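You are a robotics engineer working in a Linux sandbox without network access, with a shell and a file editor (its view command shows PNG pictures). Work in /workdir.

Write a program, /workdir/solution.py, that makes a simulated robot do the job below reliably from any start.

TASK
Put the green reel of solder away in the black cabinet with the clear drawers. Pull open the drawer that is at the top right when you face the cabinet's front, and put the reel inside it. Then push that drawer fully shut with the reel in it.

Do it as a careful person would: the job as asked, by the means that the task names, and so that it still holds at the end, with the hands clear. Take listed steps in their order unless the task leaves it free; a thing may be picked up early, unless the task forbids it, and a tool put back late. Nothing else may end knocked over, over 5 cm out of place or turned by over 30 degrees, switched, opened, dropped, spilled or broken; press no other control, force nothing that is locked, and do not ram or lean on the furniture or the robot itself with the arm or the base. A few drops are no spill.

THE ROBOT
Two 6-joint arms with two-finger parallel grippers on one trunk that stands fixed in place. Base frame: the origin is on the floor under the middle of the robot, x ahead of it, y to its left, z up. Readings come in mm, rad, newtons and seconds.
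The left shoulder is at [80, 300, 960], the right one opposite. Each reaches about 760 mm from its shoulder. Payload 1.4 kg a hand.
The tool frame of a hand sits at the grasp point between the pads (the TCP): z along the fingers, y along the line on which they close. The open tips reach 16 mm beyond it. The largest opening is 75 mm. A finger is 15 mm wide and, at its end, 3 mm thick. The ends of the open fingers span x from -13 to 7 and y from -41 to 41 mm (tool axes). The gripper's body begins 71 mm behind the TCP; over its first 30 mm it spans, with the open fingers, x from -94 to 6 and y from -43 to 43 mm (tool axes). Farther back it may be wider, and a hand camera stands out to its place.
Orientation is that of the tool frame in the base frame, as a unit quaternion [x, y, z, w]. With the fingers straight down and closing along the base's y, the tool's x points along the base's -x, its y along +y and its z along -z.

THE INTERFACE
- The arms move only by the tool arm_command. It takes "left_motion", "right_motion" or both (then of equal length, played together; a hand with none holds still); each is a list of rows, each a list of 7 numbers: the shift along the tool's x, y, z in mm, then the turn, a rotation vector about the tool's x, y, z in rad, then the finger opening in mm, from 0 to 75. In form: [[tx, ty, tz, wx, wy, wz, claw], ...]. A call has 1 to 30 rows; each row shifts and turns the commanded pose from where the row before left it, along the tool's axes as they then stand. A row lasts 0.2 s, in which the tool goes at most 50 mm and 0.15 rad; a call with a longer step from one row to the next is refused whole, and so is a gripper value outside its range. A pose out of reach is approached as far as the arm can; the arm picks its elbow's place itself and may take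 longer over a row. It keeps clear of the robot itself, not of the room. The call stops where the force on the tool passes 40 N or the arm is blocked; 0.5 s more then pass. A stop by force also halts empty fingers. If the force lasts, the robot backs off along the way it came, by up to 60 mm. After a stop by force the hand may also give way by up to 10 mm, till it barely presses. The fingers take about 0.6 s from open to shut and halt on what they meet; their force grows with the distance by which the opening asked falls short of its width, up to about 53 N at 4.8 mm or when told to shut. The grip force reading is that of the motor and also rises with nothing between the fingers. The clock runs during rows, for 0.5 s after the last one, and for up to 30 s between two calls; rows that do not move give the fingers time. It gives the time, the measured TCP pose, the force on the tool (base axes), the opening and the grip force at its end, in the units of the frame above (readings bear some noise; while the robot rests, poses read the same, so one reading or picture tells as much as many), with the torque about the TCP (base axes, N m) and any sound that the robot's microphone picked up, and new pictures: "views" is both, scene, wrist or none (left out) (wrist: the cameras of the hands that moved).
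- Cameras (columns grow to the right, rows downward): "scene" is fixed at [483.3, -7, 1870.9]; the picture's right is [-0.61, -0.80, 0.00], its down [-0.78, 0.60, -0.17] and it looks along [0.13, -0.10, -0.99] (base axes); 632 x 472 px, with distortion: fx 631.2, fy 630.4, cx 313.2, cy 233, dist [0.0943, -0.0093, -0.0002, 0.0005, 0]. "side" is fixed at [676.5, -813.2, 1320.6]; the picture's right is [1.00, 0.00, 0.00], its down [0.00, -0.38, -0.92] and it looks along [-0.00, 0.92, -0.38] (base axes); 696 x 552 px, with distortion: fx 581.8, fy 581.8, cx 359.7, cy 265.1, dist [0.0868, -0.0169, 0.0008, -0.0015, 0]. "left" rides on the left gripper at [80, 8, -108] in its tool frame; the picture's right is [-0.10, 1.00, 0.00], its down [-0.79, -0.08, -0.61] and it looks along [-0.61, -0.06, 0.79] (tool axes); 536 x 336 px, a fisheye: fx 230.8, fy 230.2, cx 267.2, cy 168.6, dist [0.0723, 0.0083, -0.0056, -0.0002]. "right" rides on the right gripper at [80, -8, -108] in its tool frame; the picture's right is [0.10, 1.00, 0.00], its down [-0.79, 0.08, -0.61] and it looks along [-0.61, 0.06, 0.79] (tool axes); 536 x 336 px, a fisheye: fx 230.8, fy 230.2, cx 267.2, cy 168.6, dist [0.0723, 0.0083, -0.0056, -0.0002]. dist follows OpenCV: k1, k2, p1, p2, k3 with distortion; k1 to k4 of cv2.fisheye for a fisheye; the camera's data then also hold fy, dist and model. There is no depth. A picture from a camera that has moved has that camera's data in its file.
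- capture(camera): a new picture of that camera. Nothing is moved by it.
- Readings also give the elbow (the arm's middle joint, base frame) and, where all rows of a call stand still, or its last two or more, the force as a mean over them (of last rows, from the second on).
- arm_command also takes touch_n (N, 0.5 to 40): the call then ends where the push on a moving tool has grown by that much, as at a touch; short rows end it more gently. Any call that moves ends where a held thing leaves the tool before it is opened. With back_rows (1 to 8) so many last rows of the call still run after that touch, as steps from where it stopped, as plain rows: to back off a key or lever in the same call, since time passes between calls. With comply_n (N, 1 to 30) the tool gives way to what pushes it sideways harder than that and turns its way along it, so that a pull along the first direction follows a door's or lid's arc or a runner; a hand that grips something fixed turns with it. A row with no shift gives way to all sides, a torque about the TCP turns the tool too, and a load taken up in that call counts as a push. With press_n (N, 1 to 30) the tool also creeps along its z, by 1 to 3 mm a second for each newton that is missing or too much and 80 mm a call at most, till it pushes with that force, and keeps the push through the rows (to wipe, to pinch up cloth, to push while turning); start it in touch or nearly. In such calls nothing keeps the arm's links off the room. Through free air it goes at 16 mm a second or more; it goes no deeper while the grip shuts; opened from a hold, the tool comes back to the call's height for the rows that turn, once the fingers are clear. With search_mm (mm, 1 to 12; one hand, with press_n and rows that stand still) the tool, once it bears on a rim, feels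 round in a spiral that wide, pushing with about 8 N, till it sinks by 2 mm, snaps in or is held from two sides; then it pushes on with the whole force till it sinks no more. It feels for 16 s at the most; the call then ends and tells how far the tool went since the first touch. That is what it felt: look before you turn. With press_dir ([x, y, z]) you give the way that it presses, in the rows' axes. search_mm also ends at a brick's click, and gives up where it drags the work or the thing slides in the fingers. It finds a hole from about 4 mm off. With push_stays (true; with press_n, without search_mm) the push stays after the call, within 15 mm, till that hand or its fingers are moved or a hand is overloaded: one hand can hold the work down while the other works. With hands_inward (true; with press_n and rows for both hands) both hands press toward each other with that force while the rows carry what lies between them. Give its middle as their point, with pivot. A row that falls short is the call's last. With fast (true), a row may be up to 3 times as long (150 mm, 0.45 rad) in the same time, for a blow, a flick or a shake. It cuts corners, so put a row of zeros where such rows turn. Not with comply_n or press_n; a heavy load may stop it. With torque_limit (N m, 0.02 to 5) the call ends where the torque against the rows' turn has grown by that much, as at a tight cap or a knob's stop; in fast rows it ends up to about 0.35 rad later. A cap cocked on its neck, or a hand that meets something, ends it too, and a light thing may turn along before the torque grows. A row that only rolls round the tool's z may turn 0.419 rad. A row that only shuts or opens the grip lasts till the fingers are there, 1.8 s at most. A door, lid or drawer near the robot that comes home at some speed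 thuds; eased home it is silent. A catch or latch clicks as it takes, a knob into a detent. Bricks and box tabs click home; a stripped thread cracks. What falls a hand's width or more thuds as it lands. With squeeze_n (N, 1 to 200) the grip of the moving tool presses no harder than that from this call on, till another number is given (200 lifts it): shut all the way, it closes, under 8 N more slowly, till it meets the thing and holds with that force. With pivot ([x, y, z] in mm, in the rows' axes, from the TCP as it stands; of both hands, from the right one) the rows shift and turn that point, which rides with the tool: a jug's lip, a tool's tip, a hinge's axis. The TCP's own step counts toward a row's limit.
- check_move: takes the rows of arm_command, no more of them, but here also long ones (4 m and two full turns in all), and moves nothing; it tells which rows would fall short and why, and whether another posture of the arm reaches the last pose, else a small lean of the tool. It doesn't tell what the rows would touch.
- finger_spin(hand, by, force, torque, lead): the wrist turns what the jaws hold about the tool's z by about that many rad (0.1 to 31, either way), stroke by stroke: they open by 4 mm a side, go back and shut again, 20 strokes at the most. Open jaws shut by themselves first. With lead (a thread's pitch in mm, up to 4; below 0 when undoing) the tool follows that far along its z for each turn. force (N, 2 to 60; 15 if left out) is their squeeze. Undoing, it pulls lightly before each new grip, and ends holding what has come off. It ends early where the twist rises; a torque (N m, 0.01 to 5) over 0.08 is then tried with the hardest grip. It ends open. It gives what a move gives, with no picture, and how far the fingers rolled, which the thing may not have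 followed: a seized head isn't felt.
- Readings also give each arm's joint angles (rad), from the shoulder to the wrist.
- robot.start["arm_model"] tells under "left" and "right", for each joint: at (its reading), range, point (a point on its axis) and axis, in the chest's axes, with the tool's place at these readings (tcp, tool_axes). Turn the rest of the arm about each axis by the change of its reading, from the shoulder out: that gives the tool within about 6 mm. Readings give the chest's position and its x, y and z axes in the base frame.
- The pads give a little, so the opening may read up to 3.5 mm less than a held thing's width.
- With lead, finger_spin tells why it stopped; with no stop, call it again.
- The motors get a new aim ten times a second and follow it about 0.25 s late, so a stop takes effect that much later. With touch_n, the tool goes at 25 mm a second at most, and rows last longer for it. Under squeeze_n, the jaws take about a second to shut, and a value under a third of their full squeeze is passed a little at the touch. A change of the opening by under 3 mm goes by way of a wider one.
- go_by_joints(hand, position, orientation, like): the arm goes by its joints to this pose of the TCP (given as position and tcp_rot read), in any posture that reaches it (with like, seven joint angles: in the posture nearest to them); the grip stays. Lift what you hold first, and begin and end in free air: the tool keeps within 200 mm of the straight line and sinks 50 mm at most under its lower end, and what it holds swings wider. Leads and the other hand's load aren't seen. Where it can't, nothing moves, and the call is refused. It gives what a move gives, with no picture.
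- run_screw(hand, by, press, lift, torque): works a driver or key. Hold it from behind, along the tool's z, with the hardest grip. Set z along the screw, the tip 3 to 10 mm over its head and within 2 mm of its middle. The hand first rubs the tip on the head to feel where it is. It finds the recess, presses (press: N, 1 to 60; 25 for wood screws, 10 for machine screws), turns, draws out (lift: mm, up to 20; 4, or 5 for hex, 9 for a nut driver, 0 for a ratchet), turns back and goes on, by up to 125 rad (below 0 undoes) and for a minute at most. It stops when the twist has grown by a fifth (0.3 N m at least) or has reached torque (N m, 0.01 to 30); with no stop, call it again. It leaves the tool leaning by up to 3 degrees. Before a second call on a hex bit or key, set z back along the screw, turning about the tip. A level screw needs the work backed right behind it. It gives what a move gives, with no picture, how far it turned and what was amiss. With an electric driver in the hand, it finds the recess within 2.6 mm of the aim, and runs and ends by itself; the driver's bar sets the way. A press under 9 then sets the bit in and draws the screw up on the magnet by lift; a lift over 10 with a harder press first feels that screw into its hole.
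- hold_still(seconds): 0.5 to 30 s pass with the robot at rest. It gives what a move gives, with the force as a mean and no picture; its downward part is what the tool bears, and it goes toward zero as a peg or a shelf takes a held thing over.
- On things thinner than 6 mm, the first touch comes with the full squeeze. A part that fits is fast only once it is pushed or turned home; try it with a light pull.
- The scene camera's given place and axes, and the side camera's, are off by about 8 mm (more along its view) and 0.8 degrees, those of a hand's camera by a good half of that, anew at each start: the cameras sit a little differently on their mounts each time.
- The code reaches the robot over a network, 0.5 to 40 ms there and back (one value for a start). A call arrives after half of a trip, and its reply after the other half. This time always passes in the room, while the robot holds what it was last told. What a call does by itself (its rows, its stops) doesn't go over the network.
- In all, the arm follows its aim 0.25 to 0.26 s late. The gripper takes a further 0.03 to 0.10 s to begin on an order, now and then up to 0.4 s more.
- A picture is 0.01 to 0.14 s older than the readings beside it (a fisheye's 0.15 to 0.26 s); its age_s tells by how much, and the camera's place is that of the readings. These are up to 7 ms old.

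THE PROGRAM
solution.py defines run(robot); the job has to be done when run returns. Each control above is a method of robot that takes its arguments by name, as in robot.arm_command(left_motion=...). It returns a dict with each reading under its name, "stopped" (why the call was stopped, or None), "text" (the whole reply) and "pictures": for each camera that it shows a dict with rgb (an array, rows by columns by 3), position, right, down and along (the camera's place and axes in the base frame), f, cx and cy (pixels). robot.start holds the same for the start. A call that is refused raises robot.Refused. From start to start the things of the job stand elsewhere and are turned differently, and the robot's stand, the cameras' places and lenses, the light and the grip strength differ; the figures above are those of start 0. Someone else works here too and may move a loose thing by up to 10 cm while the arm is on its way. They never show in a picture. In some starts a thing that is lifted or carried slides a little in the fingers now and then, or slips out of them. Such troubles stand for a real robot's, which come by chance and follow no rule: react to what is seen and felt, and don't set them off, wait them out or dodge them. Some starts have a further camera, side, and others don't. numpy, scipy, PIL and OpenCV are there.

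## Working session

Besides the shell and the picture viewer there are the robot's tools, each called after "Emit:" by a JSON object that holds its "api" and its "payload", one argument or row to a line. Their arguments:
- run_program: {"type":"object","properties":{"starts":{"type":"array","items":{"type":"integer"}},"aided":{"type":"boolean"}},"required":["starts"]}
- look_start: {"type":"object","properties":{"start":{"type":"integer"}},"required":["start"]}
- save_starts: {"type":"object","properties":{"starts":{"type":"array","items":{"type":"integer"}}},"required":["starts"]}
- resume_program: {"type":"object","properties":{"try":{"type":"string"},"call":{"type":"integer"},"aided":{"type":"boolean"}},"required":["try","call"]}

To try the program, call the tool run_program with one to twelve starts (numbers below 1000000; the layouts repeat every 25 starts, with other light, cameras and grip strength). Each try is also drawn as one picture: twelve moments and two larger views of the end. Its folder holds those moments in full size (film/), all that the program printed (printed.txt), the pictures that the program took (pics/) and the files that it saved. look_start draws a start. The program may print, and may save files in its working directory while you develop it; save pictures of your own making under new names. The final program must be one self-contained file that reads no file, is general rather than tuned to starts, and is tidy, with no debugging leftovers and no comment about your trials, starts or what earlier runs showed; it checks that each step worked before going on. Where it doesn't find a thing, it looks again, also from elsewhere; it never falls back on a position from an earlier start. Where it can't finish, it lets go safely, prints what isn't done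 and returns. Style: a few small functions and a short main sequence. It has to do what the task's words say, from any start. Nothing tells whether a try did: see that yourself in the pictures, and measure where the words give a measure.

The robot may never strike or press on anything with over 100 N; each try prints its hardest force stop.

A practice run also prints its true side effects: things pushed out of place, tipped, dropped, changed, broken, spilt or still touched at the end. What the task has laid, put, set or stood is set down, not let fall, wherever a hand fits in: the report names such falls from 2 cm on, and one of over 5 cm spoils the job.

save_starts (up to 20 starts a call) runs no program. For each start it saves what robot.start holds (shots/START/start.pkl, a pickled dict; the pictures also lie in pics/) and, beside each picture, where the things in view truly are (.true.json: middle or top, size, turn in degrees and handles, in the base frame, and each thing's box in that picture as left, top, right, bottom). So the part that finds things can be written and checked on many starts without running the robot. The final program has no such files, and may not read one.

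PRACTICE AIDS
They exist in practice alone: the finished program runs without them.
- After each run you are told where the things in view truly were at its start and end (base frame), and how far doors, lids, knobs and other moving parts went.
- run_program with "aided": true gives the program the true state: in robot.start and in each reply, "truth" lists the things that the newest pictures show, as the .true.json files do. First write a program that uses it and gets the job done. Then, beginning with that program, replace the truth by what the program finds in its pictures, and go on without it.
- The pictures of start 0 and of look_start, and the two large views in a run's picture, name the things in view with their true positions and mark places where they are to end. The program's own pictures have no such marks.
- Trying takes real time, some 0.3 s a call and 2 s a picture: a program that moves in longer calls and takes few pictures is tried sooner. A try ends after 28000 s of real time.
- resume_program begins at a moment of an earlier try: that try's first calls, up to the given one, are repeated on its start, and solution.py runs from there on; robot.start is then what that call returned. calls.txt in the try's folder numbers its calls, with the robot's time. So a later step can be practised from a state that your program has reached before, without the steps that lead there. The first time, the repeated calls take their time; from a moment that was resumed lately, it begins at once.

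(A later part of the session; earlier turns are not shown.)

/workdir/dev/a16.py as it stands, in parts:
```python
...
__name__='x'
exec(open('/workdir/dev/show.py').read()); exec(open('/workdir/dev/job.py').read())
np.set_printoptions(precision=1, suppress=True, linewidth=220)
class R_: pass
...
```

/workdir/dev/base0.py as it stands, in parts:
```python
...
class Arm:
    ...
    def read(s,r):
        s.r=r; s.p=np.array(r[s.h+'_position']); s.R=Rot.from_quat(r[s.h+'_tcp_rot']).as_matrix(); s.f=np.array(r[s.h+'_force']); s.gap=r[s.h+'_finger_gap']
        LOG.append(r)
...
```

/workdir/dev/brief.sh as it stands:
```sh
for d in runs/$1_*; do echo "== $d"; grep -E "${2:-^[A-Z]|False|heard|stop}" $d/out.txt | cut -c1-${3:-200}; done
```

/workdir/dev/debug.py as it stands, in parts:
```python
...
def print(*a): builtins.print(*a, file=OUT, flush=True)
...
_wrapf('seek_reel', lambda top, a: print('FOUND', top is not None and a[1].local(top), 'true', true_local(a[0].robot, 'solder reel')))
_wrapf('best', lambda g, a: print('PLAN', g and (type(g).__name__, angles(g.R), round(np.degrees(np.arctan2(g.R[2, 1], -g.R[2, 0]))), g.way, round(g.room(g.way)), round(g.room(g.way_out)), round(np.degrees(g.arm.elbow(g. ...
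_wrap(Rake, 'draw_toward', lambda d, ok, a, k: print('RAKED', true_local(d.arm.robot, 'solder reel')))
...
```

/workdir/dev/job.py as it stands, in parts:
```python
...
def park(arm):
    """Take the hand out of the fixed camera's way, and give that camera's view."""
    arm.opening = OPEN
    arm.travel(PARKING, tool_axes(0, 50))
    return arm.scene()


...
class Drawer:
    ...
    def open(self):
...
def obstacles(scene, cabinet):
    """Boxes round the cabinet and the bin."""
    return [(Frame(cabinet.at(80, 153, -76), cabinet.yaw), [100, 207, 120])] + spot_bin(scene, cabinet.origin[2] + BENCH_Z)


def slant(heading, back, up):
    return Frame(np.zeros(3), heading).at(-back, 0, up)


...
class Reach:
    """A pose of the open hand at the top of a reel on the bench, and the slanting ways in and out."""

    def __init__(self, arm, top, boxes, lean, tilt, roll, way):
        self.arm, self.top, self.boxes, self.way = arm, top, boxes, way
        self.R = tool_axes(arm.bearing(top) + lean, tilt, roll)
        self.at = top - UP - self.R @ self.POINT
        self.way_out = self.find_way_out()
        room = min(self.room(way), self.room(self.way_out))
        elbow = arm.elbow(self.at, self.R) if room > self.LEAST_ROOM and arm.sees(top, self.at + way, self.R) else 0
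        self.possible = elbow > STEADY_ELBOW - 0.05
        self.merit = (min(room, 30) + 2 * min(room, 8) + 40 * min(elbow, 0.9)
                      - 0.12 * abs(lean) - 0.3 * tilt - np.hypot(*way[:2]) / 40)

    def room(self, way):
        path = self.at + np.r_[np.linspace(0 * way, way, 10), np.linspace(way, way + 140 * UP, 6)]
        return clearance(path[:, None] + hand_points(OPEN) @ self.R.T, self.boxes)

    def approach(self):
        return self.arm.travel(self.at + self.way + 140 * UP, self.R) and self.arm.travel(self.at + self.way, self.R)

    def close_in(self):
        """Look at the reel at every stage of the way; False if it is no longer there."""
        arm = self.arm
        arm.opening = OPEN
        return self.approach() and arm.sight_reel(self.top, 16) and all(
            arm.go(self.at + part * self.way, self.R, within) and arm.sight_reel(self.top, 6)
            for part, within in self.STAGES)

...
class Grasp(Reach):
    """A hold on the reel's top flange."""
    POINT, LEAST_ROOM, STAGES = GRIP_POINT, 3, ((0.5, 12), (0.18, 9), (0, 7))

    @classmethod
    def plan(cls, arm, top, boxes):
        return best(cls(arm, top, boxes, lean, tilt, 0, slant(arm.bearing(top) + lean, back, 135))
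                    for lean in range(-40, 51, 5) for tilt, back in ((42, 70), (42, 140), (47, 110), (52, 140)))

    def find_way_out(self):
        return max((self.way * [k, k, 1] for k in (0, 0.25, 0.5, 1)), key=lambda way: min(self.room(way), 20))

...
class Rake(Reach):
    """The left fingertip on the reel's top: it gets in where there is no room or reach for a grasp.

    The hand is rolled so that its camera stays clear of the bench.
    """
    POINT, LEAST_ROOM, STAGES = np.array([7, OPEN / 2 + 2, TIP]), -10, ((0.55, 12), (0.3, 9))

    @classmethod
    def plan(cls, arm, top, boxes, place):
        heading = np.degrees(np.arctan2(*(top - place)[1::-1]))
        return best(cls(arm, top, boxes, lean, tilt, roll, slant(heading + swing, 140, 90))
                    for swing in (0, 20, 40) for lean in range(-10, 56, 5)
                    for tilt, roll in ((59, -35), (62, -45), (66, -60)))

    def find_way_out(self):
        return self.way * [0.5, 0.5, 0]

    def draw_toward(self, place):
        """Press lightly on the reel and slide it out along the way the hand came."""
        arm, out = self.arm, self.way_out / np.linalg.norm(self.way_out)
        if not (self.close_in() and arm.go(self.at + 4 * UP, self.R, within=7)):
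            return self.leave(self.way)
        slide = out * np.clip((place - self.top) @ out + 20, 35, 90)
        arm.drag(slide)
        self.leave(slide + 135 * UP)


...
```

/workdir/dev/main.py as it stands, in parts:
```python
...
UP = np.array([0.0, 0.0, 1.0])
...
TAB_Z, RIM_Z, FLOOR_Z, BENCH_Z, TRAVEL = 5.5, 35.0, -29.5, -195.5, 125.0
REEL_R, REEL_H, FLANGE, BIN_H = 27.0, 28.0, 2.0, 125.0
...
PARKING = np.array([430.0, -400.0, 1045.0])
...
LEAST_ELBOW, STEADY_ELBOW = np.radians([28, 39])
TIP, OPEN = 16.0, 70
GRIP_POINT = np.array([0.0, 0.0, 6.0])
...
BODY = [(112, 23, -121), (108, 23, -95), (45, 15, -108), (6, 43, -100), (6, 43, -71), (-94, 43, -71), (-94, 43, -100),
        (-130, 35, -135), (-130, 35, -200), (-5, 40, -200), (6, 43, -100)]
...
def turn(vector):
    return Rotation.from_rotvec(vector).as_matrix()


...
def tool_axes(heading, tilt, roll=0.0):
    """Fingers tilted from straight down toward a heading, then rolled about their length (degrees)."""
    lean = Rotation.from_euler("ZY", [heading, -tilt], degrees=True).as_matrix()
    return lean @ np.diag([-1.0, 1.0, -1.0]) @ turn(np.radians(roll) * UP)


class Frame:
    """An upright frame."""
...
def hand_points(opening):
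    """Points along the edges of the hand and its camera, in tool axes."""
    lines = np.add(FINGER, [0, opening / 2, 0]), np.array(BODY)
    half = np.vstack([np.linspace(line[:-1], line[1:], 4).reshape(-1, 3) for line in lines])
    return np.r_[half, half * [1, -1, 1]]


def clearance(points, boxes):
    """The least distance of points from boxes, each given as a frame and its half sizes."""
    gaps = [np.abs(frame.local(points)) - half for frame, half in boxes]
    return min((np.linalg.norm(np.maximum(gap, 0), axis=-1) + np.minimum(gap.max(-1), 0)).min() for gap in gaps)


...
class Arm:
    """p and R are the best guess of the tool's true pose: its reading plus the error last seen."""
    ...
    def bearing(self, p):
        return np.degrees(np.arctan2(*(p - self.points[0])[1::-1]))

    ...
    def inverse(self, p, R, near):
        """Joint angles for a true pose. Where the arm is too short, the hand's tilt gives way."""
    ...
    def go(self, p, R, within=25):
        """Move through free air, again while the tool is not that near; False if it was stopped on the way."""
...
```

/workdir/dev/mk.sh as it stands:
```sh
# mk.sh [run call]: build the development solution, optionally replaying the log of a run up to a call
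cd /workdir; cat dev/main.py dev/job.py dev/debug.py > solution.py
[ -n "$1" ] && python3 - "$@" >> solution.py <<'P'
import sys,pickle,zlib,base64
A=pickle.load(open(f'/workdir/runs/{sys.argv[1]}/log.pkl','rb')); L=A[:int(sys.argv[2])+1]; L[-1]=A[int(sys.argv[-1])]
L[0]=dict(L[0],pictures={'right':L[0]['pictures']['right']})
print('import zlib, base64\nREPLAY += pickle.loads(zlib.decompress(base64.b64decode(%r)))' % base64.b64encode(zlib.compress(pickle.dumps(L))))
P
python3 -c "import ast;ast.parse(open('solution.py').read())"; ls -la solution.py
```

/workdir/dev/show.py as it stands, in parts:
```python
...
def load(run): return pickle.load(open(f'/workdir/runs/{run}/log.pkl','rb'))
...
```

Emit:
{"api": "run_program", "payload": {
  "starts": [18,24,13],
  "aided": true
}}

```text
start 18: the program ran to its end; ended at 205 s after 73 calls; force stops 1, the hardest at 40 N; side effects: none; picture: runs/038_start18/film.png
truly, at the start (base frame, mm): top right small parts cabinet drawer middle [860.0, -73.0, 925.0], slid to 0.0 (shut 0.0, open 125.0); solder reel middle [682.0, -173.0, 754.0], turned -72.0 degrees; tester's TEST key middle [474.0, 357.0, 764.0], slid to -0.0 (shut 0.0, open 2.0); cell tester's contact clip middle [465.0, 383.0, 770.0], turned to -0.0 degrees (shut 0.0, open 100.0); cell tester middle [495.0, 380.0, 754.0], turned -96.0 degrees; pencil middle [270.0, 250.0, 744.0], turned -90.0 degrees; steel parts dish middle [520.0, 200.0, 761.0], turned -90.0 degrees; rechargeable cell middle [488.0, 475.0, 742.0], turned -66.0 degrees; rechargeable cell middle [529.0, 448.0, 742.0], turned -116.0 degrees; insulating tape middle [445.0, 90.0, 749.0], turned -90.0 degrees; small circuit board middle [450.0, 520.0, 744.0],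 turned -83.0 degrees; cross screwdriver middle [660.0, 330.0, 755.0], turned -6.0 degrees; cell charger's contact clip middle [600.0, 475.0, 770.0], turned to -0.0 degrees (shut 0.0, open 100.0); small circuit board middle [542.0, 518.0, 744.0], turned -89.0 degrees; pliers middle [658.0, 178.0, 748.0], turned -81.0 degrees; parts bin middle [540.0, -50.0, 802.0], turned -90.0 degrees
truly, at the end (base frame, mm): top right small parts cabinet drawer middle [860.0, -73.0, 925.0], slid to -0.0 (shut 0.0, open 125.0); solder reel middle [847.0, -71.0, 920.0], turned -125.0 degrees; tester's TEST key middle [474.0, 357.0, 764.0], slid to -0.0 (shut 0.0, open 2.0); cell tester's contact clip middle [465.0, 383.0, 770.0], turned to -0.0 degrees (shut 0.0, open 100.0); cell tester middle [495.0, 380.0, 754.0], turned -96.0 degrees; pencil middle [270.0, 250.0, 744.0], turned -90.0 degrees; steel parts dish middle [520.0, 200.0, 761.0], turned -90.0 degrees; rechargeable cell middle [488.0, 475.0, 742.0], turned -66.0 degrees; rechargeable cell middle [529.0, 448.0, 742.0], turned -116.0 degrees; insulating tape middle [445.0, 90.0, 749.0], turned -90.0 degrees; small circuit board middle [450.0, 520.0, 744.0], turned -83.0 degrees; cross screwdriver middle [660.0, 330.0, 755.0], turned -6.0 degrees; cell charger's contact clip middle [600.0, 475.0, 770.0], turned to -0.0 degrees (shut 0.0, open 100.0); small circuit board middle [542.0, 518.0, 744.0], turned -89.0 degrees; pliers middle [658.0, 178.0, 748.0], turned -81.0 degrees; cell charger middle [641.0, 475.0, 757.0], turned -90.0 degrees
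truly, parts that move: top right small parts cabinet drawer slides from 0 (shut) to 125 (open) mm: 0 at the start, 0 to 124.8 on the way, -0 at the end; tester's TEST key slides from 0 (shut) to 2 (open) mm: -0 at the start, -0 to -0 on the way, -0 at the end; cell tester's contact clip turns from 0 (shut) to 100 (open) degrees: -0 at the start, -0 to -0 on the way, -0 at the end; cell charger's contact clip turns from 0 (shut) to 100 (open) degrees: -0 at the start, -0 to -0 on the way, -0 at the end; top third small parts cabinet drawer slides from 0 (shut) to 125 (open) mm: 0 at the start, 0 to 0 on the way, 0 at the end; middle right small parts cabinet drawer slides from 0 (shut) to 125 (open) mm: 0 at the start, 0 to 0 on the way, 0 at the end; middle third small parts cabinet drawer slides from 0 (shut) to 125 (open) mm: 0 at the start, 0 to 0 on the way, 0 at the end; bottom right small parts cabinet drawer slides from 0 (shut) to 125 (open) mm: 0 at the start, 0 to 0 on the way, 0 at the end

start 24: the program ran to its end; ended at 205 s after 71 calls; force stops 1, the hardest at 40 N; side effects: none; picture: runs/038_start24/film.png
truly, at the start (base frame, mm): top right small parts cabinet drawer middle [860.0, -73.0, 925.0], slid to 0.0 (shut 0.0, open 125.0); solder reel middle [687.0, -187.0, 754.0], turned 178.0 degrees; tester's TEST key middle [474.0, 357.0, 764.0], slid to -0.0 (shut 0.0, open 2.0); cell tester's contact clip middle [465.0, 383.0, 770.0], turned to -0.0 degrees (shut 0.0, open 100.0); cell tester middle [495.0, 380.0, 754.0], turned -96.0 degrees; pencil middle [270.0, 250.0, 744.0], turned -90.0 degrees; steel parts dish middle [520.0, 200.0, 761.0], turned -90.0 degrees; rechargeable cell middle [488.0, 475.0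, 742.0], turned -66.0 degrees; rechargeable cell middle [529.0, 448.0, 742.0], turned -116.0 degrees; insulating tape middle [445.0, 90.0, 749.0], turned -90.0 degrees; small circuit board middle [450.0, 520.0, 744.0], turned -83.0 degrees; cross screwdriver middle [660.0, 330.0, 755.0], turned -6.0 degrees; cell charger's contact clip middle [600.0, 475.0, 770.0], turned to -0.0 degrees (shut 0.0, open 100.0); small circuit board middle [542.0, 518.0, 744.0], turned -89.0 degrees; pliers middle [658.0, 178.0, 748.0], turned -81.0 degrees; parts bin middle [540.0, -50.0, 802.0], turned -90.0 degrees
truly, at the end (base frame, mm): top right small parts cabinet drawer middle [860.0, -73.0, 925.0], slid to -0.0 (shut 0.0, open 125.0); solder reel middle [843.0, -85.0, 920.0], turned 124.0 degrees; tester's TEST key middle [474.0, 357.0, 764.0], slid to -0.0 (shut 0.0, open 2.0); cell tester's contact clip middle [465.0, 383.0, 770.0], turned to -0.0 degrees (shut 0.0, open 100.0); cell tester middle [495.0, 380.0, 754.0], turned -96.0 degrees; pencil middle [270.0, 250.0, 744.0], turned -90.0 degrees; steel parts dish middle [520.0, 200.0, 761.0], turned -90.0 degrees; rechargeable cell middle [488.0, 475.0, 742.0], turned -66.0 degrees; rechargeable cell middle [529.0, 448.0, 742.0], turned -116.0 degrees; insulating tape middle [445.0, 90.0, 749.0], turned -90.0 degrees; small circuit board middle [450.0, 520.0, 744.0], turned -83.0 degrees; cross screwdriver middle [660.0, 330.0, 755.0], turned -6.0 degrees; cell charger's contact clip middle [600.0, 475.0, 770.0], turned to -0.0 degrees (shut 0.0, open 100.0); small circuit board middle [542.0, 518.0, 744.0], turned -89.0 degrees; pliers middle [658.0, 178.0, 748.0], turned -81.0 degrees; cell charger middle [641.0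, 475.0, 757.0], turned -90.0 degrees
truly, parts that move: top right small parts cabinet drawer slides from 0 (shut) to 125 (open) mm: 0 at the start, 0 to 124.8 on the way, -0 at the end; tester's TEST key slides from 0 (shut) to 2 (open) mm: -0 at the start, -0 to -0 on the way, -0 at the end; cell tester's contact clip turns from 0 (shut) to 100 (open) degrees: -0 at the start, -0 to -0 on the way, -0 at the end; cell charger's contact clip turns from 0 (shut) to 100 (open) degrees: -0 at the start, -0 to -0 on the way, -0 at the end; top third small parts cabinet drawer slides from 0 (shut) to 125 (open) mm: 0 at the start, 0 to 0 on the way, 0 at the end; middle right small parts cabinet drawer slides from 0 (shut) to 125 (open) mm: 0 at the start, 0 to 0 on the way, 0 at the end; middle third small parts cabinet drawer slides from 0 (shut) to 125 (open) mm: 0 at the start, 0 to 0 on the way, 0 at the end; bottom right small parts cabinet drawer slides from 0 (shut) to 125 (open) mm: 0 at the start, 0 to 0 on the way, 0 at the end

start 13: the program ran to its end; ended at 247 s after 86 calls; force stops 0; side effects: none; picture: runs/038_start13/film.png
truly, at the start (base frame, mm): top right small parts cabinet drawer middle [860.0, -73.0, 925.0], slid to 0.0 (shut 0.0, open 125.0); solder reel middle [669.0, -181.0, 754.0], turned 168.0 degrees; top right small parts cabinet drawer inside top [862.0, -73.0, 906.0], turned -90.0 degrees; tester's TEST key middle [474.0, 357.0, 764.0], slid to -0.0 (shut 0.0, open 2.0); cell tester's contact clip middle [465.0, 383.0, 770.0], turned to -0.0 degrees (shut 0.0, open 100.0); cell tester middle [495.0, 380.0, 754.0], turned -96.0 degrees; pencil middle [270.0, 250.0, 744.0], turned -90.0 degrees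; steel parts dish middle [520.0, 200.0, 761.0], turned -90.0 degrees; rechargeable cell middle [488.0, 475.0, 742.0], turned -66.0 degrees; rechargeable cell middle [529.0, 448.0, 742.0], turned -116.0 degrees; insulating tape middle [445.0, 90.0, 749.0], turned -90.0 degrees; small circuit board middle [450.0, 520.0, 744.0], turned -83.0 degrees; cross screwdriver middle [660.0, 330.0, 755.0], turned -6.0 degrees; cell charger's contact clip middle [600.0, 475.0, 770.0], turned to -0.0 degrees (shut 0.0, open 100.0); small circuit board middle [542.0, 518.0, 744.0], turned -89.0 degrees; pliers middle [658.0, 178.0, 748.0], turned -81.0 degrees
truly, at the end (base frame, mm): top right small parts cabinet drawer middle [860.0, -73.0, 925.0], slid to -0.0 (shut 0.0, open 125.0); solder reel middle [844.0, -75.0, 920.0], turned 116.0 degrees; tester's TEST key middle [474.0, 357.0, 764.0], slid to -0.0 (shut 0.0, open 2.0); cell tester's contact clip middle [465.0, 383.0, 770.0], turned to -0.0 degrees (shut 0.0, open 100.0); cell tester middle [495.0, 380.0, 754.0], turned -96.0 degrees; pencil middle [270.0, 250.0, 744.0], turned -90.0 degrees; steel parts dish middle [520.0, 200.0, 761.0], turned -90.0 degrees; rechargeable cell middle [488.0, 475.0, 742.0], turned -66.0 degrees; rechargeable cell middle [529.0, 448.0, 742.0], turned -116.0 degrees; insulating tape middle [445.0, 90.0, 749.0], turned -90.0 degrees; small circuit board middle [450.0, 520.0, 744.0], turned -83.0 degrees; cross screwdriver middle [660.0, 330.0, 755.0], turned -6.0 degrees; cell charger's contact clip middle [600.0, 475.0, 770.0], turned to -0.0 degrees (shut 0.0, open 100.0); small circuit board middle [542.0, 518.0, 744.0], turned -89.0 degrees; pliers middle [658.0, 178.0, 748.0],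 turned -81.0 degrees; cell charger middle [641.0, 475.0, 757.0], turned -90.0 degrees
truly, parts that move: top right small parts cabinet drawer slides from 0 (shut) to 125 (open) mm: 0 at the start, 0 to 124.8 on the way, -0 at the end; tester's TEST key slides from 0 (shut) to 2 (open) mm: -0 at the start, -0 to -0 on the way, -0 at the end; cell tester's contact clip turns from 0 (shut) to 100 (open) degrees: -0 at the start, -0 to -0 on the way, -0 at the end; cell charger's contact clip turns from 0 (shut) to 100 (open) degrees: -0 at the start, -0 to -0 on the way, -0 at the end; top third small parts cabinet drawer slides from 0 (shut) to 125 (open) mm: 0 at the start, 0 to 0 on the way, 0 at the end; middle right small parts cabinet drawer slides from 0 (shut) to 125 (open) mm: 0 at the start, 0 to 0 on the way, 0 at the end; middle third small parts cabinet drawer slides from 0 (shut) to 125 (open) mm: 0 at the start, 0 to 0 on the way, 0 at the end; bottom right small parts cabinet drawer slides from 0 (shut) to 125 (open) mm: 0 at the start, 0 to 0 on the way, 0 at the end
```

```bash
cd /workdir; sh dev/brief.sh 038 '^(FOUND|PLAN|RAKED|PU|LAID|PICK|STOW|STICK|Not|Done)|stop|False|thud' 150 | head -90
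```

```text
== runs/038_start13
FOUND [-118.  -107.2 -167.5] true (array([-118. , -108. , -181.5]), 0)
 t47.0 p [755.5 -83.1 945.6] [20. 90.] e43 miss [-3.3 -0.1  0.1] lag [0. 0. 0. 0. 0. 0.] f [-5. -2.  0.] gap 44.1 | -0.0 ([669, -181, 754], 0) stopped
FELT True [-14.7   2.6   5.3] [20.5 90.4] e43 False
FELT True [-141.8    0.2    5.5] [22.3 89.5] e99 False
PULLED True touch [-20.2   0.4   5.2]
FOUND [-118.  -107.2 -167.5] true (array([-118. , -108. , -181.5]), 0)
PLAN ('Grasp', array([50.6, 52. ]), 0, array([ -88.9, -108.1,  135. ]), 21, 20, 55)
PUSHEDIN False 0.41
 t111.6 p [ 639.7 -207.7  858. ] [51. 53.] e53 miss [  9.   12.  -52.6] lag [0. 0. 0. 0. 0. 0.] f [-7.  0.  1.] gap 23.2 | 124.3 ([657, -183, 754], 0)
PICKED False
FOUND [-130.  -107.4 -167.5] true (array([-130. , -110. , -181.5]), 0)
PLAN ('Grasp', array([55.8, 52. ]), 0, array([ -78.8, -115.7,  135. ]), 24, 24, 56)
PUSHEDIN False 0.41
PICKED True
PUSHEDIN False 0.395
LAID True
STOWED True (array([-66. ,  -2. , -15.5]), 0)
 t224.5 p [755.6 -80.5 949.1] [20. 90.] e42 miss [-5.8  0.6  0.1] lag [0. 0. 0. 0. 0. 0.] f [-8. -2.  0.] gap 44.2 | -0.0 ([844, -75, 920], 0) stopped
FELT True [-14.6   5.2   8.6] [20.4 90.2] e42 False
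PUSHED True
STICKS False
Done: the reel is in the top right drawer, and the drawer is shut.
== runs/038_start18
FOUND [-101.2  -96.7 -167.5] true (array([-105. , -100. , -181.5]), 0)
 t49.2 p [779.2 -59.3 941.8] [19. 91.] e50 miss [-6.4  1.7 -0.1] lag [0. 0. 0. 0. 0. 0.] f [1. 1. 0.] gap 43.8 | -0.0 ([682, -173, 754], 0) stopped in
FELT True [-14.7   2.8   6. ] [19.3 90.9] e50 False
FELT True [-139.     8.1    5.9] [23.5 89.7] e101 False
PULLED True touch [-20.4   1.    5.9]
FOUND [-104.3  -99.6 -167.5] true (array([-105. , -100. , -181.5]), 0)
PLAN ('Grasp', array([57.2, 52. ]), 0, array([ -75.8, -117.7,  135. ]), 14, 14, 49)
PUSHEDIN False 0.309
PICKED True
PUSHEDIN False 0.323
LAID True
STOWED True (array([-60. ,   2. , -15.5]), 0)
 t183.4 p [778.9 -57.8 943.6] [22. 90.] e52 miss [-6.3  2.  -0.9] lag [0. 0. 0. 0. 0. 0.] f [ 3.  2. -1.] gap 44.1 | -0.0 ([847, -71, 920], 0) stopped
FELT True [-15.    4.8   7.8] [21.8 90.4] e52 False
PUSHED True
STICKS False
Done: the reel is in the top right drawer, and the drawer is shut.
== runs/038_start24
FOUND [ -99.3 -107.  -167.5] true (array([-100. , -114. , -181.5]), 0)
 t47.2 p [756.8 -48.6 935.5] [24. 90.] e45 miss [-1.9  0.2  0.4] lag [0. 0. 0. 0. 0. 0.] f [-6. -2. -0.] gap 43.9 | -0.0 ([687, -187, 754], 0) stopped
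FELT True [-14.2   3.1   6. ] [23.8 90. ] e45 False
FELT True [-141.8    3.1    5.4] [24.8 89.5] e99 False
PULLED True touch [-19.6   0.6   6. ]
FOUND [ -99.3 -110.  -167.5] true (array([-100. , -114. , -181.5]), 0)
PLAN ('Grasp', array([42.9, 52. ]), 0, array([-102.6,  -95.3,  135. ]), 20, 20, 52)
PUSHEDIN False 0.352
PICKED True
PUSHEDIN False 0.344
LAID True
STOWED True (array([-65. , -12. , -15.5]), 0)
 t182.2 p [757.4 -46.2 935.6] [23. 90.] e43 miss [-5.4  1.  -1.1] lag [0. 0. 0. 0. 0. 0.] f [-12.  -4.   1.] gap 44.0 | -0.0 ([843, -85, 920], 0) stop
FELT True [-13.5   5.4   6.2] [23.1 90.4] e43 False
PUSHED True
STICKS False
Done: the reel is in the top right drawer, and the drawer is shut.
```

```bash
cd /workdir; for R in 038_start18 038_start24 038_start13; do echo == $R; grep -B4 -E 'stopped in' runs/$R/out.txt | sed -E 's/lag \[[^]]*\]//; s/\(\[[^)]*\)//' | cut -c1-230 | grep -E '^ t' ; done
```

```text
== 038_start18
 t39.3 p [730.  -61.6 943.5] [22. 90.] e76 miss [ 0.4 -0.1  2.2]  f [-7. -2.  2.] gap 43.8 | 0.0  
 t42.5 p [769.4 -61.4 941.9] [22. 90.] e58 miss [-0.2 -1.   0.6]  f [-8. -2.  2.] gap 43.8 | 0.0  
 t44.8 p [775.6 -60.2 942.9] [22. 90.] e55 miss [0.2 1.  1. ]  f [-8. -2.  2.] gap 43.8 | 0.0  
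 t47.1 p [779.6 -60.1 940.9] [22. 90.] e52 miss [-2.  1. -1.]  f [-18.  -5.   3.] gap 43.8 | -0.0  
 t49.2 p [779.2 -59.3 941.8] [19. 91.] e50 miss [-6.4  1.7 -0.1]  f [1. 1. 0.] gap 43.8 | -0.0  stopped in row 8 (right hand): the force on the tool passed its limit at 40 N (the readings are from after the stop); the commanded po
 t172.3 p [629.2 -62.3 942.8] [22. 90.] e108 miss [-0.5  1.9  1.5]  f [-5. -3.  2.] gap 44.1 | 120.5  
 t176.7 p [767.9 -60.3 944.5] [22. 91.] e59 miss [ 0.7 -0.8  2.8]  f [-9. -3.  3.] gap 44.1 | 11.1  
 t179.0 p [773.5 -59.8 944.4] [22. 90.] e56 miss [-0.4  0.3 -0.1]  f [-8. -3.  2.] gap 44.1 | 5.4  
 t181.3 p [779.2 -59.1 943.7] [22. 90.] e52 miss [-0.3  0.9 -0.8]  f [-14.  -5.   2.] gap 44.1 | -0.0  heard: click 
 t183.4 p [778.9 -57.8 943.6] [22. 90.] e52 miss [-6.3  2.  -0.9]  f [ 3.  2. -1.] gap 44.1 | -0.0  stopped in row 7 (right hand): the force on the tool changed by as much as was asked; the commanded pose now lies on the row's lin
== 038_start24
 t39.3 p [706.3 -48.6 938.1] [24. 90.] e73 miss [-0.1  0.4  3.2]  f [-5. -2.  2.] gap 43.9 | 0.0  
 t42.5 p [746.6 -48.8 935.1] [24. 90.] e52 miss [0.2 0.3 0.2]  f [-8. -2.  2.] gap 43.9 | 0.0  
 t44.9 p [752.7 -48.8 933.4] [24. 90.] e48 miss [ 0.1  0.  -1.7]  f [-6. -3.  2.] gap 43.9 | 0.0  
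 t47.2 p [756.8 -48.6 935.5] [24. 90.] e45 miss [-1.9  0.2  0.4]  f [-6. -2. -0.] gap 43.9 | -0.0  stopped in row 9 (right hand): the force on the tool changed by as much as was asked; the commanded pose now lies on the row's line
 t171.0 p [605.7 -47.4 936.9] [24. 90.] e106 miss [-0.7  1.4  2. ]  f [-3. -1.  1.] gap 44.0 | 121.2  
 t175.4 p [745.5 -47.2 936.7] [24. 90.] e53 miss [0.7 1.3 1.3]  f [-9. -2.  1.] gap 44.0 | 11.0  
 t177.8 p [751.6 -47.2 936.4] [24. 90.] e49 miss [ 0.1  0.  -0.3]  f [-8. -3.  2.] gap 44.0 | 4.8  
 t180.2 p [756.8 -46.9 935.4] [24. 90.] e45 miss [-0.8  0.3 -1.3]  f [-11.  -5.   1.] gap 44.0 | -0.0  heard: click 
 t182.2 p [757.4 -46.2 935.6] [23. 90.] e43 miss [-5.4  1.  -1.1]  f [-12.  -4.   1.] gap 44.0 | -0.0  stopped in row 8 (right hand): the force on the tool passed its limit at 40 N (the readings are from after the stop); the comma
== 038_start13
 t39.1 p [705.8 -81.8 947.7] [21. 90.] e71 miss [0.1 0.9 1.8]  f [-6. -1.  2.] gap 44.1 | 0.0  
 t42.4 p [746.2 -82.8 945.5] [21. 90.] e50 miss [ 0.5  0.5 -0.4]  f [-8. -2.  2.] gap 44.1 | 0.0  
 t44.7 p [752.8 -83.2 944.9] [21. 90.] e45 miss [ 0.6 -0.3 -0.6]  f [-9. -3.  2.] gap 44.1 | 0.0  
 t47.0 p [755.5 -83.1 945.6] [20. 90.] e43 miss [-3.3 -0.1  0.1]  f [-5. -2.  0.] gap 44.1 | -0.0  stopped in row 8 (right hand): the force on the tool changed by as much as was asked; the commanded pose now lies on the row's line
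 t105.9 p [ 653.5 -193.2  776.3] [50. 52.] e49 miss [ 0.5 -0.6  0.7]  f [-7. -1.  1.] gap 69.9 | 124.3  
 t108.2 p [ 655.2 -193.2  775.4] [51. 53.] e48 miss [ 2.2 -0.6 -0.2]  f [-2. -0.  1.] gap 53.2 | 124.3  
 t111.6 p [ 639.7 -207.7  858. ] [51. 53.] e53 miss [  9.   12.  -52.6]  f [-7.  0.  1.] gap 23.2 | 124.3  stopped in row 14 (right hand): the held thing left the tool; the commanded pose is now the measured one
 t213.4 p [605.1 -80.3 946.1] [21. 90.] e105 miss [-0.7  0.7  0.2]  f [-8. -4.  4.] gap 43.7 | 123.7  
 t217.8 p [743.  -80.8 949. ] [21. 90.] e52 miss [-0.5  2.1  3.4]  f [-9. -2.  2.] gap 43.7 | 11.6  
 t220.2 p [749.1 -80.8 949.1] [21. 90.] e48 miss [0.1 0.1 0.1]  f [-8. -3.  2.] gap 43.7 | 5.8  
 t222.6 p [755.4 -81.  949. ] [21. 90.] e43 miss [0.3 0.  0. ]  f [-10.  -2.   1.] gap 43.7 | -0.0  heard: click 
 t224.5 p [755.6 -80.5 949.1] [20. 90.] e42 miss [-5.8  0.6  0.1]  f [-8. -2.  0.] gap 44.2 | -0.0  stopped in row 7 (right hand): the force on the tool changed by as much as was asked; the commanded pose now lies on the row's lin
```

```bash
cd /workdir; sh dev/mk.sh 024_start24 25 37
```

```text
-rw-r--r-- 1 agent agent 2412448 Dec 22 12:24 solution.py
```

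Emit:
{"api": "resume_program", "payload": {
  "try": "024_start24",
  "call": 37,
  "aided": true
}}

```text
start 24: the program ran to its end; ended at 440 s after 117 calls; force stops 3, the hardest at 40 N; side effects: none; picture: runs/039_start24/film.png
truly, at the start (base frame, mm): top right small parts cabinet drawer middle [860.0, -73.0, 925.0], slid to 0.0 (shut 0.0, open 125.0); solder reel middle [687.0, -187.0, 754.0], turned 178.0 degrees; tester's TEST key middle [474.0, 357.0, 764.0], slid to -0.0 (shut 0.0, open 2.0); cell tester's contact clip middle [465.0, 383.0, 770.0], turned to -0.0 degrees (shut 0.0, open 100.0); cell tester middle [495.0, 380.0, 754.0], turned -96.0 degrees; pencil middle [270.0, 250.0, 744.0], turned -90.0 degrees; steel parts dish middle [520.0, 200.0, 761.0], turned -90.0 degrees; rechargeable cell middle [488.0, 475.0, 742.0], turned -66.0 degrees; rechargeable cell middle [529.0, 448.0, 742.0], turned -116.0 degrees; insulating tape middle [445.0, 90.0, 749.0], turned -90.0 degrees; small circuit board middle [450.0, 520.0, 744.0], turned -83.0 degrees; cross screwdriver middle [660.0, 330.0, 755.0], turned -6.0 degrees; cell charger's contact clip middle [600.0, 475.0, 770.0], turned to -0.0 degrees (shut 0.0, open 100.0); small circuit board middle [542.0, 518.0, 744.0], turned -89.0 degrees; pliers middle [658.0, 178.0, 748.0], turned -81.0 degrees; parts bin middle [540.0, -50.0, 802.0], turned -90.0 degrees
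truly, at the end (base frame, mm): top right small parts cabinet drawer middle [860.0, -73.0, 925.0], slid to 0.4 (shut 0.0, open 125.0); solder reel middle [707.0, -107.0, 754.0], turned 178.0 degrees; tester's TEST key middle [474.0, 357.0, 764.0], slid to -0.0 (shut 0.0, open 2.0); cell tester's contact clip middle [465.0, 383.0, 770.0], turned to -0.0 degrees (shut 0.0, open 100.0); cell tester middle [495.0, 380.0, 754.0], turned -96.0 degrees; pencil middle [270.0, 250.0, 744.0], turned -90.0 degrees; steel parts dish middle [520.0, 200.0, 761.0], turned -90.0 degrees; rechargeable cell middle [488.0, 475.0, 742.0], turned -66.0 degrees; rechargeable cell middle [529.0, 448.0, 742.0], turned -116.0 degrees; insulating tape middle [445.0, 90.0, 749.0], turned -90.0 degrees; small circuit board middle [450.0, 520.0, 744.0], turned -83.0 degrees; cross screwdriver middle [660.0, 330.0, 755.0], turned -6.0 degrees; cell charger's contact clip middle [600.0, 475.0, 770.0], turned to -0.0 degrees (shut 0.0, open 100.0); small circuit board middle [542.0, 518.0, 744.0], turned -89.0 degrees; pliers middle [658.0, 178.0, 748.0], turned -81.0 degrees; cell charger middle [641.0, 475.0, 757.0], turned -90.0 degrees
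truly, parts that move: top right small parts cabinet drawer slides from 0 (shut) to 125 (open) mm: 0 at the start, 0 to 124.8 on the way, 0.4 at the end; tester's TEST key slides from 0 (shut) to 2 (open) mm: -0 at the start, -0 to -0 on the way, -0 at the end; cell tester's contact clip turns from 0 (shut) to 100 (open) degrees: -0 at the start, -0 to -0 on the way, -0 at the end; cell charger's contact clip turns from 0 (shut) to 100 (open) degrees: -0 at the start, -0 to -0 on the way, -0 at the end; top third small parts cabinet drawer slides from 0 (shut) to 125 (open) mm: 0 at the start, 0 to 0 on the way, 0 at the end; middle right small parts cabinet drawer slides from 0 (shut) to 125 (open) mm: 0 at the start, 0 to 0 on the way, 0 at the end; middle third small parts cabinet drawer slides from 0 (shut) to 125 (open) mm: 0 at the start, 0 to 0 on the way, 0 at the end; bottom right small parts cabinet drawer slides from 0 (shut) to 125 (open) mm: 0 at the start, 0 to 0 on the way, 0 at the end
```

```bash
cd /workdir; sh dev/brief.sh 039 '^(FOUND|PLAN|RAKED|DRAG|PU|LAID|PICK|STOW|STICK|Not|Done)|limit|blocked|reel.*False|thud' 150 | head -60; cat runs/039*/printed.txt | tail -5
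```

```text
== runs/039_start24
FOUND [ -99.3 -107.  -167.5] true (array([-100. , -114. , -181.5]), 0)
PULLED True touch [-29.5   0.3   6. ]
FOUND [ -87.4  -38.  -167.5] true (array([ -80. ,  -34. , -181.5]), 0)
PLAN None
STOWED False (array([ -80. ,  -34. , -181.5]), 0)
 t173.4 p [758.8 -47.5 937.6] [23. 91.] e44 miss [-6.1 -0.3  0.5] lag [0. 0. 0. 0. 0. 0.] f [-7. -2.  1.] gap 43.6 | -0.0 ([707, -107, 754], 0) stoppe
PUSHED True
STICKS False
FOUND [ -78.5  -26.  -167.5] true (array([ -80. ,  -34. , -181.5]), 0)
PLAN None
 t224.1 p [758.4 -48.5 936.3] [23. 90.] e44 miss [-6.  -0.1  1.2] lag [0. 0. 0. 0. 0. 0.] f [-10.  -3.   1.] gap 43.6 | -0.0 ([707, -107, 754], 0) sto
PULLED True touch [-18.1   0.6   7.1]
FOUND [ -87.4  -38.  -167.5] true (array([ -80. ,  -34. , -181.5]), 0)
PLAN None
STOWED False (array([ -80. ,  -34. , -181.5]), 0)
 t293.1 p [758.5 -47.7 938.1] [23. 90.] e44 miss [-5.6 -0.1 -0.3] lag [0. 0. 0. 0. 0. 0.] f [-10.  -3.   2.] gap 43.7 | -0.0 ([707, -107, 754], 0) sto
PUSHED True
STICKS False
FOUND [ -78.5  -26.  -167.5] true (array([ -80. ,  -34. , -181.5]), 0)
PLAN None
PULLED True touch [-19.1   2.2   5.6]
FOUND [ -87.4  -35.  -167.5] true (array([ -80. ,  -34. , -181.5]), 0)
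PLAN None
STOWED False (array([ -80. ,  -34. , -181.5]), 0)
PUSHED True
STICKS False
FOUND [ -78.5  -26.  -167.5] true (array([ -80. ,  -34. , -181.5]), 0)
PLAN None
Not done: the reel could not be put into the drawer.
```

```bash
cd /workdir; python3 - <<'E'
s=open('dev/job.py').read()
s=s.replace('''    """A pose of the open hand at the top of a reel on the bench, and the slanting ways in and out."""

    def __init__(self, arm, top, boxes, lean, tilt, roll, way):
        self.arm, self.top, self.boxes, self.way = arm, top, boxes, way
        self.R = tool_axes(arm.bearing(top) + lean, tilt, roll)
        self.at = top - UP - self.R @ self.POINT
''','''    """A pose of the hand at the top of a reel on the bench, and the slanting ways in and out."""

    def __init__(self, arm, top, boxes, lean, tilt, roll, opening, way):
        self.arm, self.top, self.boxes, self.opening, self.way = arm, top, boxes, opening, way
        self.R = tool_axes(arm.bearing(top) + lean, tilt, roll)
        self.at = top - UP - self.R @ self.contact()
''')
s=s.replace("hand_points(OPEN)","hand_points(self.opening)").replace("        arm.opening = OPEN\n        return self.approach()","        arm.opening = self.opening\n        return self.approach()")
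s=s.replace("    POINT, LEAST_ROOM, STAGES = GRIP_POINT, 3, ","    LEAST_ROOM, STAGES = 3, ")
s=s.replace("lean, tilt, 0, slant","lean, tilt, 0, OPEN, slant")
s=s.replace("    def find_way_out(self):\n        return max(","    def contact(self):\n        return GRIP_POINT\n\n    def find_way_out(self):\n        return max(")
s=s.replace("    POINT, LEAST_ROOM, STAGES = np.array([7, OPEN / 2 + 2, TIP]), -10, ((0.55, 12), (0.3, 9))\n","    LEAST_ROOM, STAGES = -10, ((0.55, 12), (0.3, 9))\n    POSES = (59, -35, OPEN), (62, -45, OPEN), (66, -60, OPEN), (63, 65, 0), (68, 80, 0)\n")
s=s.replace("""cls(arm, top, boxes, lean, tilt, roll, slant(heading + swing, 140, 90))
                    for swing in (0, 20, 40) for lean in range(-10, 56, 5)
                    for tilt, roll in ((59, -35), (62, -45), (66, -60)))
""","""cls(arm, top, boxes, lean, *pose, slant(heading + swing, 140, 90))
                    for swing in (0, 20, 40) for lean in range(-10, 56, 5) for pose in cls.POSES)

    def contact(self):
        return [7, self.opening / 2, TIP]
""")
s=s.replace('"""The left fingertip on','"""A fingertip on')
open('dev/job.py','w').write(s)
E
cat > dev/a36.py <<'E'
import sys,time
args=sys.argv[1:]; sys.argv=['x','g']
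exec(open('/workdir/dev/a16.py').read())
rob=R_(); rob.start=pickle.load(open('/workdir/shots/0/start.pkl','rb')); arm=Arm(rob)
arm.error=np.array([-15.,0,10]),turn(np.radians([0,-2,0])); arm.joints=arm.inverse(PARKING,tool_axes(0,50),arm.joints)
spot_bin=lambda s,z:[(Frame(cab.at(-247.5,23,BENCH_Z),cab.yaw),[120,78,125])]
def low(t,r,o): return ((np.r_[BODY,np.multiply(BODY,[1,-1,1])]-[7,o/2,16])@tool_axes(0,t,r).T)[:,2].min()+28
P=[(t,r,o) for o in (0,70) for t in (45,50,54,58,62,66,70,75) for r in range(-90,(91 if o==0 else 1),15) if low(t,r,o)>13]
Rake.LEAST_ROOM=-1e9; _el=arm.elbow
for a in args:
  cab={'A':Frame(np.array([787,-73,935.5]),0),'B':Frame(np.array([787,-173,935.5]),0),'C':Frame(np.array([717,-113,935.5]),-45)}[a]; print(a)
  for X,Y in ((-50,-40),(-65,-32),(-80,-26),(-95,-20),(-95,-45),(-80,-45),(-65,-55)):
    top=cab.at(X,Y,BENCH_Z+REEL_H); b=obstacles(None,cab); res=[]
    for pose in P:
      for lean in range(-10,75,7):
        R=tool_axes(arm.bearing(top)+lean,*pose[:2]); at=top-UP-R@[7,pose[2]/2,16]
        res.append((clearance(at+hand_points(pose[2])@R.T,b),lean,pose,at,R))
    res.sort(key=lambda x:-x[0]); out=[]
    for room,lean,pose,at,R in res:
      if room<-12 or len(out)>25: break
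      if _el(at,R)<STEADY_ELBOW-.05: continue
      arm.elbow=lambda *a:1
      g=max((Rake(arm,top,b,lean,*pose,slant(cab.yaw+h,back,up)) for h in range(40,115,12) for back,up in ((140,90),(100,120))),key=lambda g:g.possible*100+min(g.room(g.way),g.room(g.way_out)))
      if g.possible: out.append((round(min(g.room(g.way),g.room(g.way_out))),lean,pose,round(np.degrees(np.arctan2(-g.way[1],-g.way[0]))-cab.yaw),int(g.way[2])))
    out.sort(key=lambda x:-x[0]); print((X,Y),*out[:4],flush=True)
E
(python3 dev/a36.py A > /tmp/A.txt &) ; python3 dev/a36.py B C; sleep 5; cat /tmp/A.txt
```

```text
B
(-50, -40) (6, 18, (58, -45, 70), 88, 90) (4, 11, (58, -45, 70), 88, 90) (4, 11, (58, -30, 70), 76, 90) (3, 11, (62, -45, 70), 100, 90)
(-65, -32) (-1, 25, (58, -30, 70), 100, 90) (-2, 18, (58, -30, 70), 100, 90) (-4, 18, (54, -45, 70), 100, 90) (-5, 11, (54, -45, 70), 88, 90)
(-80, -26) (-8, 32, (58, -30, 70), 100, 90) (-10, 18, (54, -15, 70), 100, 90) (-12, 25, (54, -30, 70), 76, 90)
(-95, -20)
(-95, -45) (1, 60, (70, -60, 70), 64, 90) (1, 60, (75, -60, 70), 64, 90) (0, 32, (54, 45, 0), 40, 90) (-2, 32, (54, 30, 0), 40, 90)
(-80, -45) (-4, 18, (54, -15, 70), 76, 90) (-4, 53, (75, -75, 70), 52, 90) (-5, 4, (50, 0, 70), 88, 90) (-5, 25, (54, -30, 70), 100, 90)
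(-65, -55) (5, 4, (54, -15, 70), 88, 120) (4, 11, (54, -15, 70), 52, 90) (4, 53, (75, -75, 70), 52, 90) (3, 25, (58, -30, 70), 100, 90)
C
(-50, -40) (29, 25, (70, -90, 0), 64, 120) (29, 25, (66, -90, 0), 64, 120) (28, 32, (54, -90, 0), 76, 119) (28, 32, (58, -90, 0), 76, 119)
(-65, -32) (35, 39, (70, -90, 0), 76, 119) (33, 39, (66, -90, 0), 76, 119) (31, 39, (70, -75, 0), 88, 120) (31, 46, (70, -75, 0), 100, 90)
(-80, -26) (30, 4, (70, 75, 0), 76, 89) (30, 4, (66, 75, 0), 76, 89) (28, 11, (70, 90, 0), 64, 90) (27, 4, (70, 90, 0), 64, 90)
(-95, -20) (24, 11, (70, 90, 0), 88, 90) (24, 11, (66, 90, 0), 88, 90) (24, 11, (62, 90, 0), 88, 90) (24, 11, (58, 90, 0), 88, 90)
(-95, -45) (31, 25, (70, 90, 0), 100, 90) (31, 25, (66, 90, 0), 100, 90) (31, 25, (62, 90, 0), 88, 90) (31, 25, (70, 75, 0), 100, 90)
(-80, -45) (41, 11, (70, 90, 0), 76, 89) (41, 11, (70, 75, 0), 76, 89) (40, 11, (66, 90, 0), 76, 89) (40, 4, (66, 90, 0), 76, 89)
(-65, -55) (43, 39, (66, -90, 0), 76, 119) (43, 39, (70, -90, 0), 76, 119) (43, 32, (70, -90, 0), 76, 119) (43, 32, (70, -75, 0), 88, 90)
A
(-50, -40) (3, 4, (62, -45, 70), 100, 90) (2, 11, (62, -45, 70), 100, 90) (0, 4, (66, -45, 70), 100, 90) (-2, -3, (62, -45, 70), 76, 90)
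(-65, -32) (-4, 4, (58, -30, 70), 88, 90) (-8, 4, (58, -45, 70), 100, 90) (-8, 11, (58, -45, 70), 100, 90) (-9, 46, (75, -90, 70), 64, 90)
(-80, -26) (-9, 53, (75, -75, 70), 52, 120) (-10, 53, (70, -75, 70), 52, 120)
(-95, -20)
(-95, -45) (2, 53, (70, -60, 70), 64, 90) (1, 53, (66, -60, 70), 64, 90) (1, 53, (75, -60, 70), 64, 90) (-1, 32, (70, 75, 0), 40, 90)
(-80, -45) (7, 53, (75, -60, 70), 64, 90) (6, 53, (75, -75, 70), 76, 90) (5, 53, (70, -75, 70), 76, 90) (4, 53, (66, -75, 70), 76, 90)
(-65, -55) (13, 53, (75, -75, 70), 52, 120) (13, 53, (70, -75, 0), 52, 120) (7, 46, (75, -75, 70), 52, 90) (5, 46, (75, -60, 70), 52, 90)
```

```bash
cd /workdir; python3 - <<'E'
s=open('dev/job.py').read()
s=s.replace("LEAST_ROOM, STAGES = -10,","LEAST_ROOM, STAGES = -22,")
import re
s=re.sub(r"POSES = .*","POSES = (58, -32, OPEN), (62, -45, OPEN), (70, -68, OPEN), (63, 65, 0), (68, 85, 0), (68, -85, 0)",s)
s=s.replace("for swing in (0, 20, 40)","for swing in (0, 20, -20, 40)")
s=s.replace("""        if not (self.close_in() and arm.go(self.at + 4 * UP, self.R, within=7)):
""","""        if not (self.close_in() and arm.go(self.at + 4 * UP, self.R, within=7) and np.linalg.norm(arm.p - self.at) < 15):
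""")
open('dev/job.py','w').write(s)
s=open('dev/debug.py').read()
s=s.replace("-g.R[2, 0]))), g.way","-g.R[2, 0]))), g.opening, g.way")
open('dev/debug.py','w').write(s)
E
grep -n "FOUND\|PLAN" runs/039_start24/out.txt | head -5; python3 - <<'E'
import pickle
L=pickle.load(open('/workdir/runs/039_start24/log.pkl','rb'))
print([(i,round(r['time'],1) if 'time' in r else None) for i,r in enumerate(L) if r.get('call')=='capture' and 'scene' in r['pictures']][:8])
E
grep -n capture runs/039_start24/calls.txt | head -14
```

```text
4:FOUND [ -99.3 -107.  -167.5] true (array([-100. , -114. , -181.5]), 0)
32:FOUND [ -87.4  -38.  -167.5] true (array([ -80. ,  -34. , -181.5]), 0)
33:PLAN None
54:FOUND [ -78.5  -26.  -167.5] true (array([ -80. ,  -34. , -181.5]), 0)
55:PLAN None
[(2, None), (31, None), (51, None), (53, None), (77, None), (95, None), (97, None), (120, None)]
2:2 5.6 s capture
4:4 12.1 s capture
6:6 20.8 s capture
10:10 33.5 s capture
26:26 76.2 s capture
29:29 87.7 s capture
31:31 92.0 s capture
33:33 95.7 s capture
43:43 136.8 s capture
45:45 142.4 s capture
63:63 195.0 s capture
65:65 197.8 s capture
69:69 209.5 s capture
89:89 261.1 s capture
```

```bash
cd /workdir; sh dev/mk.sh 039_start24 51 51
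```

```text
-rw-r--r-- 1 agent agent 4185370 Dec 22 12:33 solution.py
```

Emit:
{"api": "resume_program", "payload": {
  "try": "039_start24",
  "call": 63,
  "aided": true
}}

```text
start 24: the program ran to its end; ended at 444 s after 86 calls; force stops 2, the hardest at 40 N; side effects: none; picture: runs/040_start24/film.png
truly, at the start (base frame, mm): top right small parts cabinet drawer middle [860.0, -73.0, 925.0], slid to 0.0 (shut 0.0, open 125.0); solder reel middle [687.0, -187.0, 754.0], turned 178.0 degrees; tester's TEST key middle [474.0, 357.0, 764.0], slid to -0.0 (shut 0.0, open 2.0); cell tester's contact clip middle [465.0, 383.0, 770.0], turned to -0.0 degrees (shut 0.0, open 100.0); cell tester middle [495.0, 380.0, 754.0], turned -96.0 degrees; pencil middle [270.0, 250.0, 744.0], turned -90.0 degrees; steel parts dish middle [520.0, 200.0, 761.0], turned -90.0 degrees; rechargeable cell middle [488.0, 475.0, 742.0], turned -66.0 degrees; rechargeable cell middle [529.0, 448.0, 742.0], turned -116.0 degrees; insulating tape middle [445.0, 90.0, 749.0], turned -90.0 degrees; small circuit board middle [450.0, 520.0, 744.0], turned -83.0 degrees; cross screwdriver middle [660.0, 330.0, 755.0], turned -6.0 degrees; cell charger's contact clip middle [600.0, 475.0, 770.0], turned to -0.0 degrees (shut 0.0, open 100.0); small circuit board middle [542.0, 518.0, 744.0], turned -89.0 degrees; pliers middle [658.0, 178.0, 748.0], turned -81.0 degrees; parts bin middle [540.0, -50.0, 802.0], turned -90.0 degrees
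truly, at the end (base frame, mm): top right small parts cabinet drawer middle [860.0, -73.0, 925.0], slid to -0.0 (shut 0.0, open 125.0); solder reel middle [834.0, -75.0, 920.0], turned 136.0 degrees; tester's TEST key middle [474.0, 357.0, 764.0], slid to -0.0 (shut 0.0, open 2.0); cell tester's contact clip middle [465.0, 383.0, 770.0], turned to -0.0 degrees (shut 0.0, open 100.0); cell tester middle [495.0, 380.0, 754.0], turned -96.0 degrees; pencil middle [270.0, 250.0, 744.0], turned -90.0 degrees; steel parts dish middle [520.0, 200.0, 761.0], turned -90.0 degrees; rechargeable cell middle [488.0, 475.0, 742.0], turned -66.0 degrees; rechargeable cell middle [529.0, 448.0, 742.0], turned -116.0 degrees; insulating tape middle [445.0, 90.0, 749.0], turned -90.0 degrees; small circuit board middle [450.0, 520.0, 744.0], turned -83.0 degrees; cross screwdriver middle [660.0, 330.0, 755.0], turned -6.0 degrees; cell charger's contact clip middle [600.0, 475.0, 770.0], turned to -0.0 degrees (shut 0.0, open 100.0); small circuit board middle [542.0, 518.0, 744.0], turned -89.0 degrees; pliers middle [658.0, 178.0, 748.0], turned -81.0 degrees; cell charger middle [641.0, 475.0, 757.0], turned -90.0 degrees
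truly, parts that move: top right small parts cabinet drawer slides from 0 (shut) to 125 (open) mm: 0 at the start, 0 to 124.8 on the way, -0 at the end; tester's TEST key slides from 0 (shut) to 2 (open) mm: -0 at the start, -0 to -0 on the way, -0 at the end; cell tester's contact clip turns from 0 (shut) to 100 (open) degrees: -0 at the start, -0 to -0 on the way, -0 at the end; cell charger's contact clip turns from 0 (shut) to 100 (open) degrees: -0 at the start, -0 to -0 on the way, -0 at the end; middle right small parts cabinet drawer slides from 0 (shut) to 125 (open) mm: 0 at the start, 0 to 0 on the way, 0 at the end; top third small parts cabinet drawer slides from 0 (shut) to 125 (open) mm: 0 at the start, 0 to 0 on the way, 0 at the end; middle third small parts cabinet drawer slides from 0 (shut) to 125 (open) mm: 0 at the start, 0 to 0 on the way, 0 at the end; bottom right small parts cabinet drawer slides from 0 (shut) to 125 (open) mm: 0 at the start, 0 to 0 on the way, 0 at the end
```

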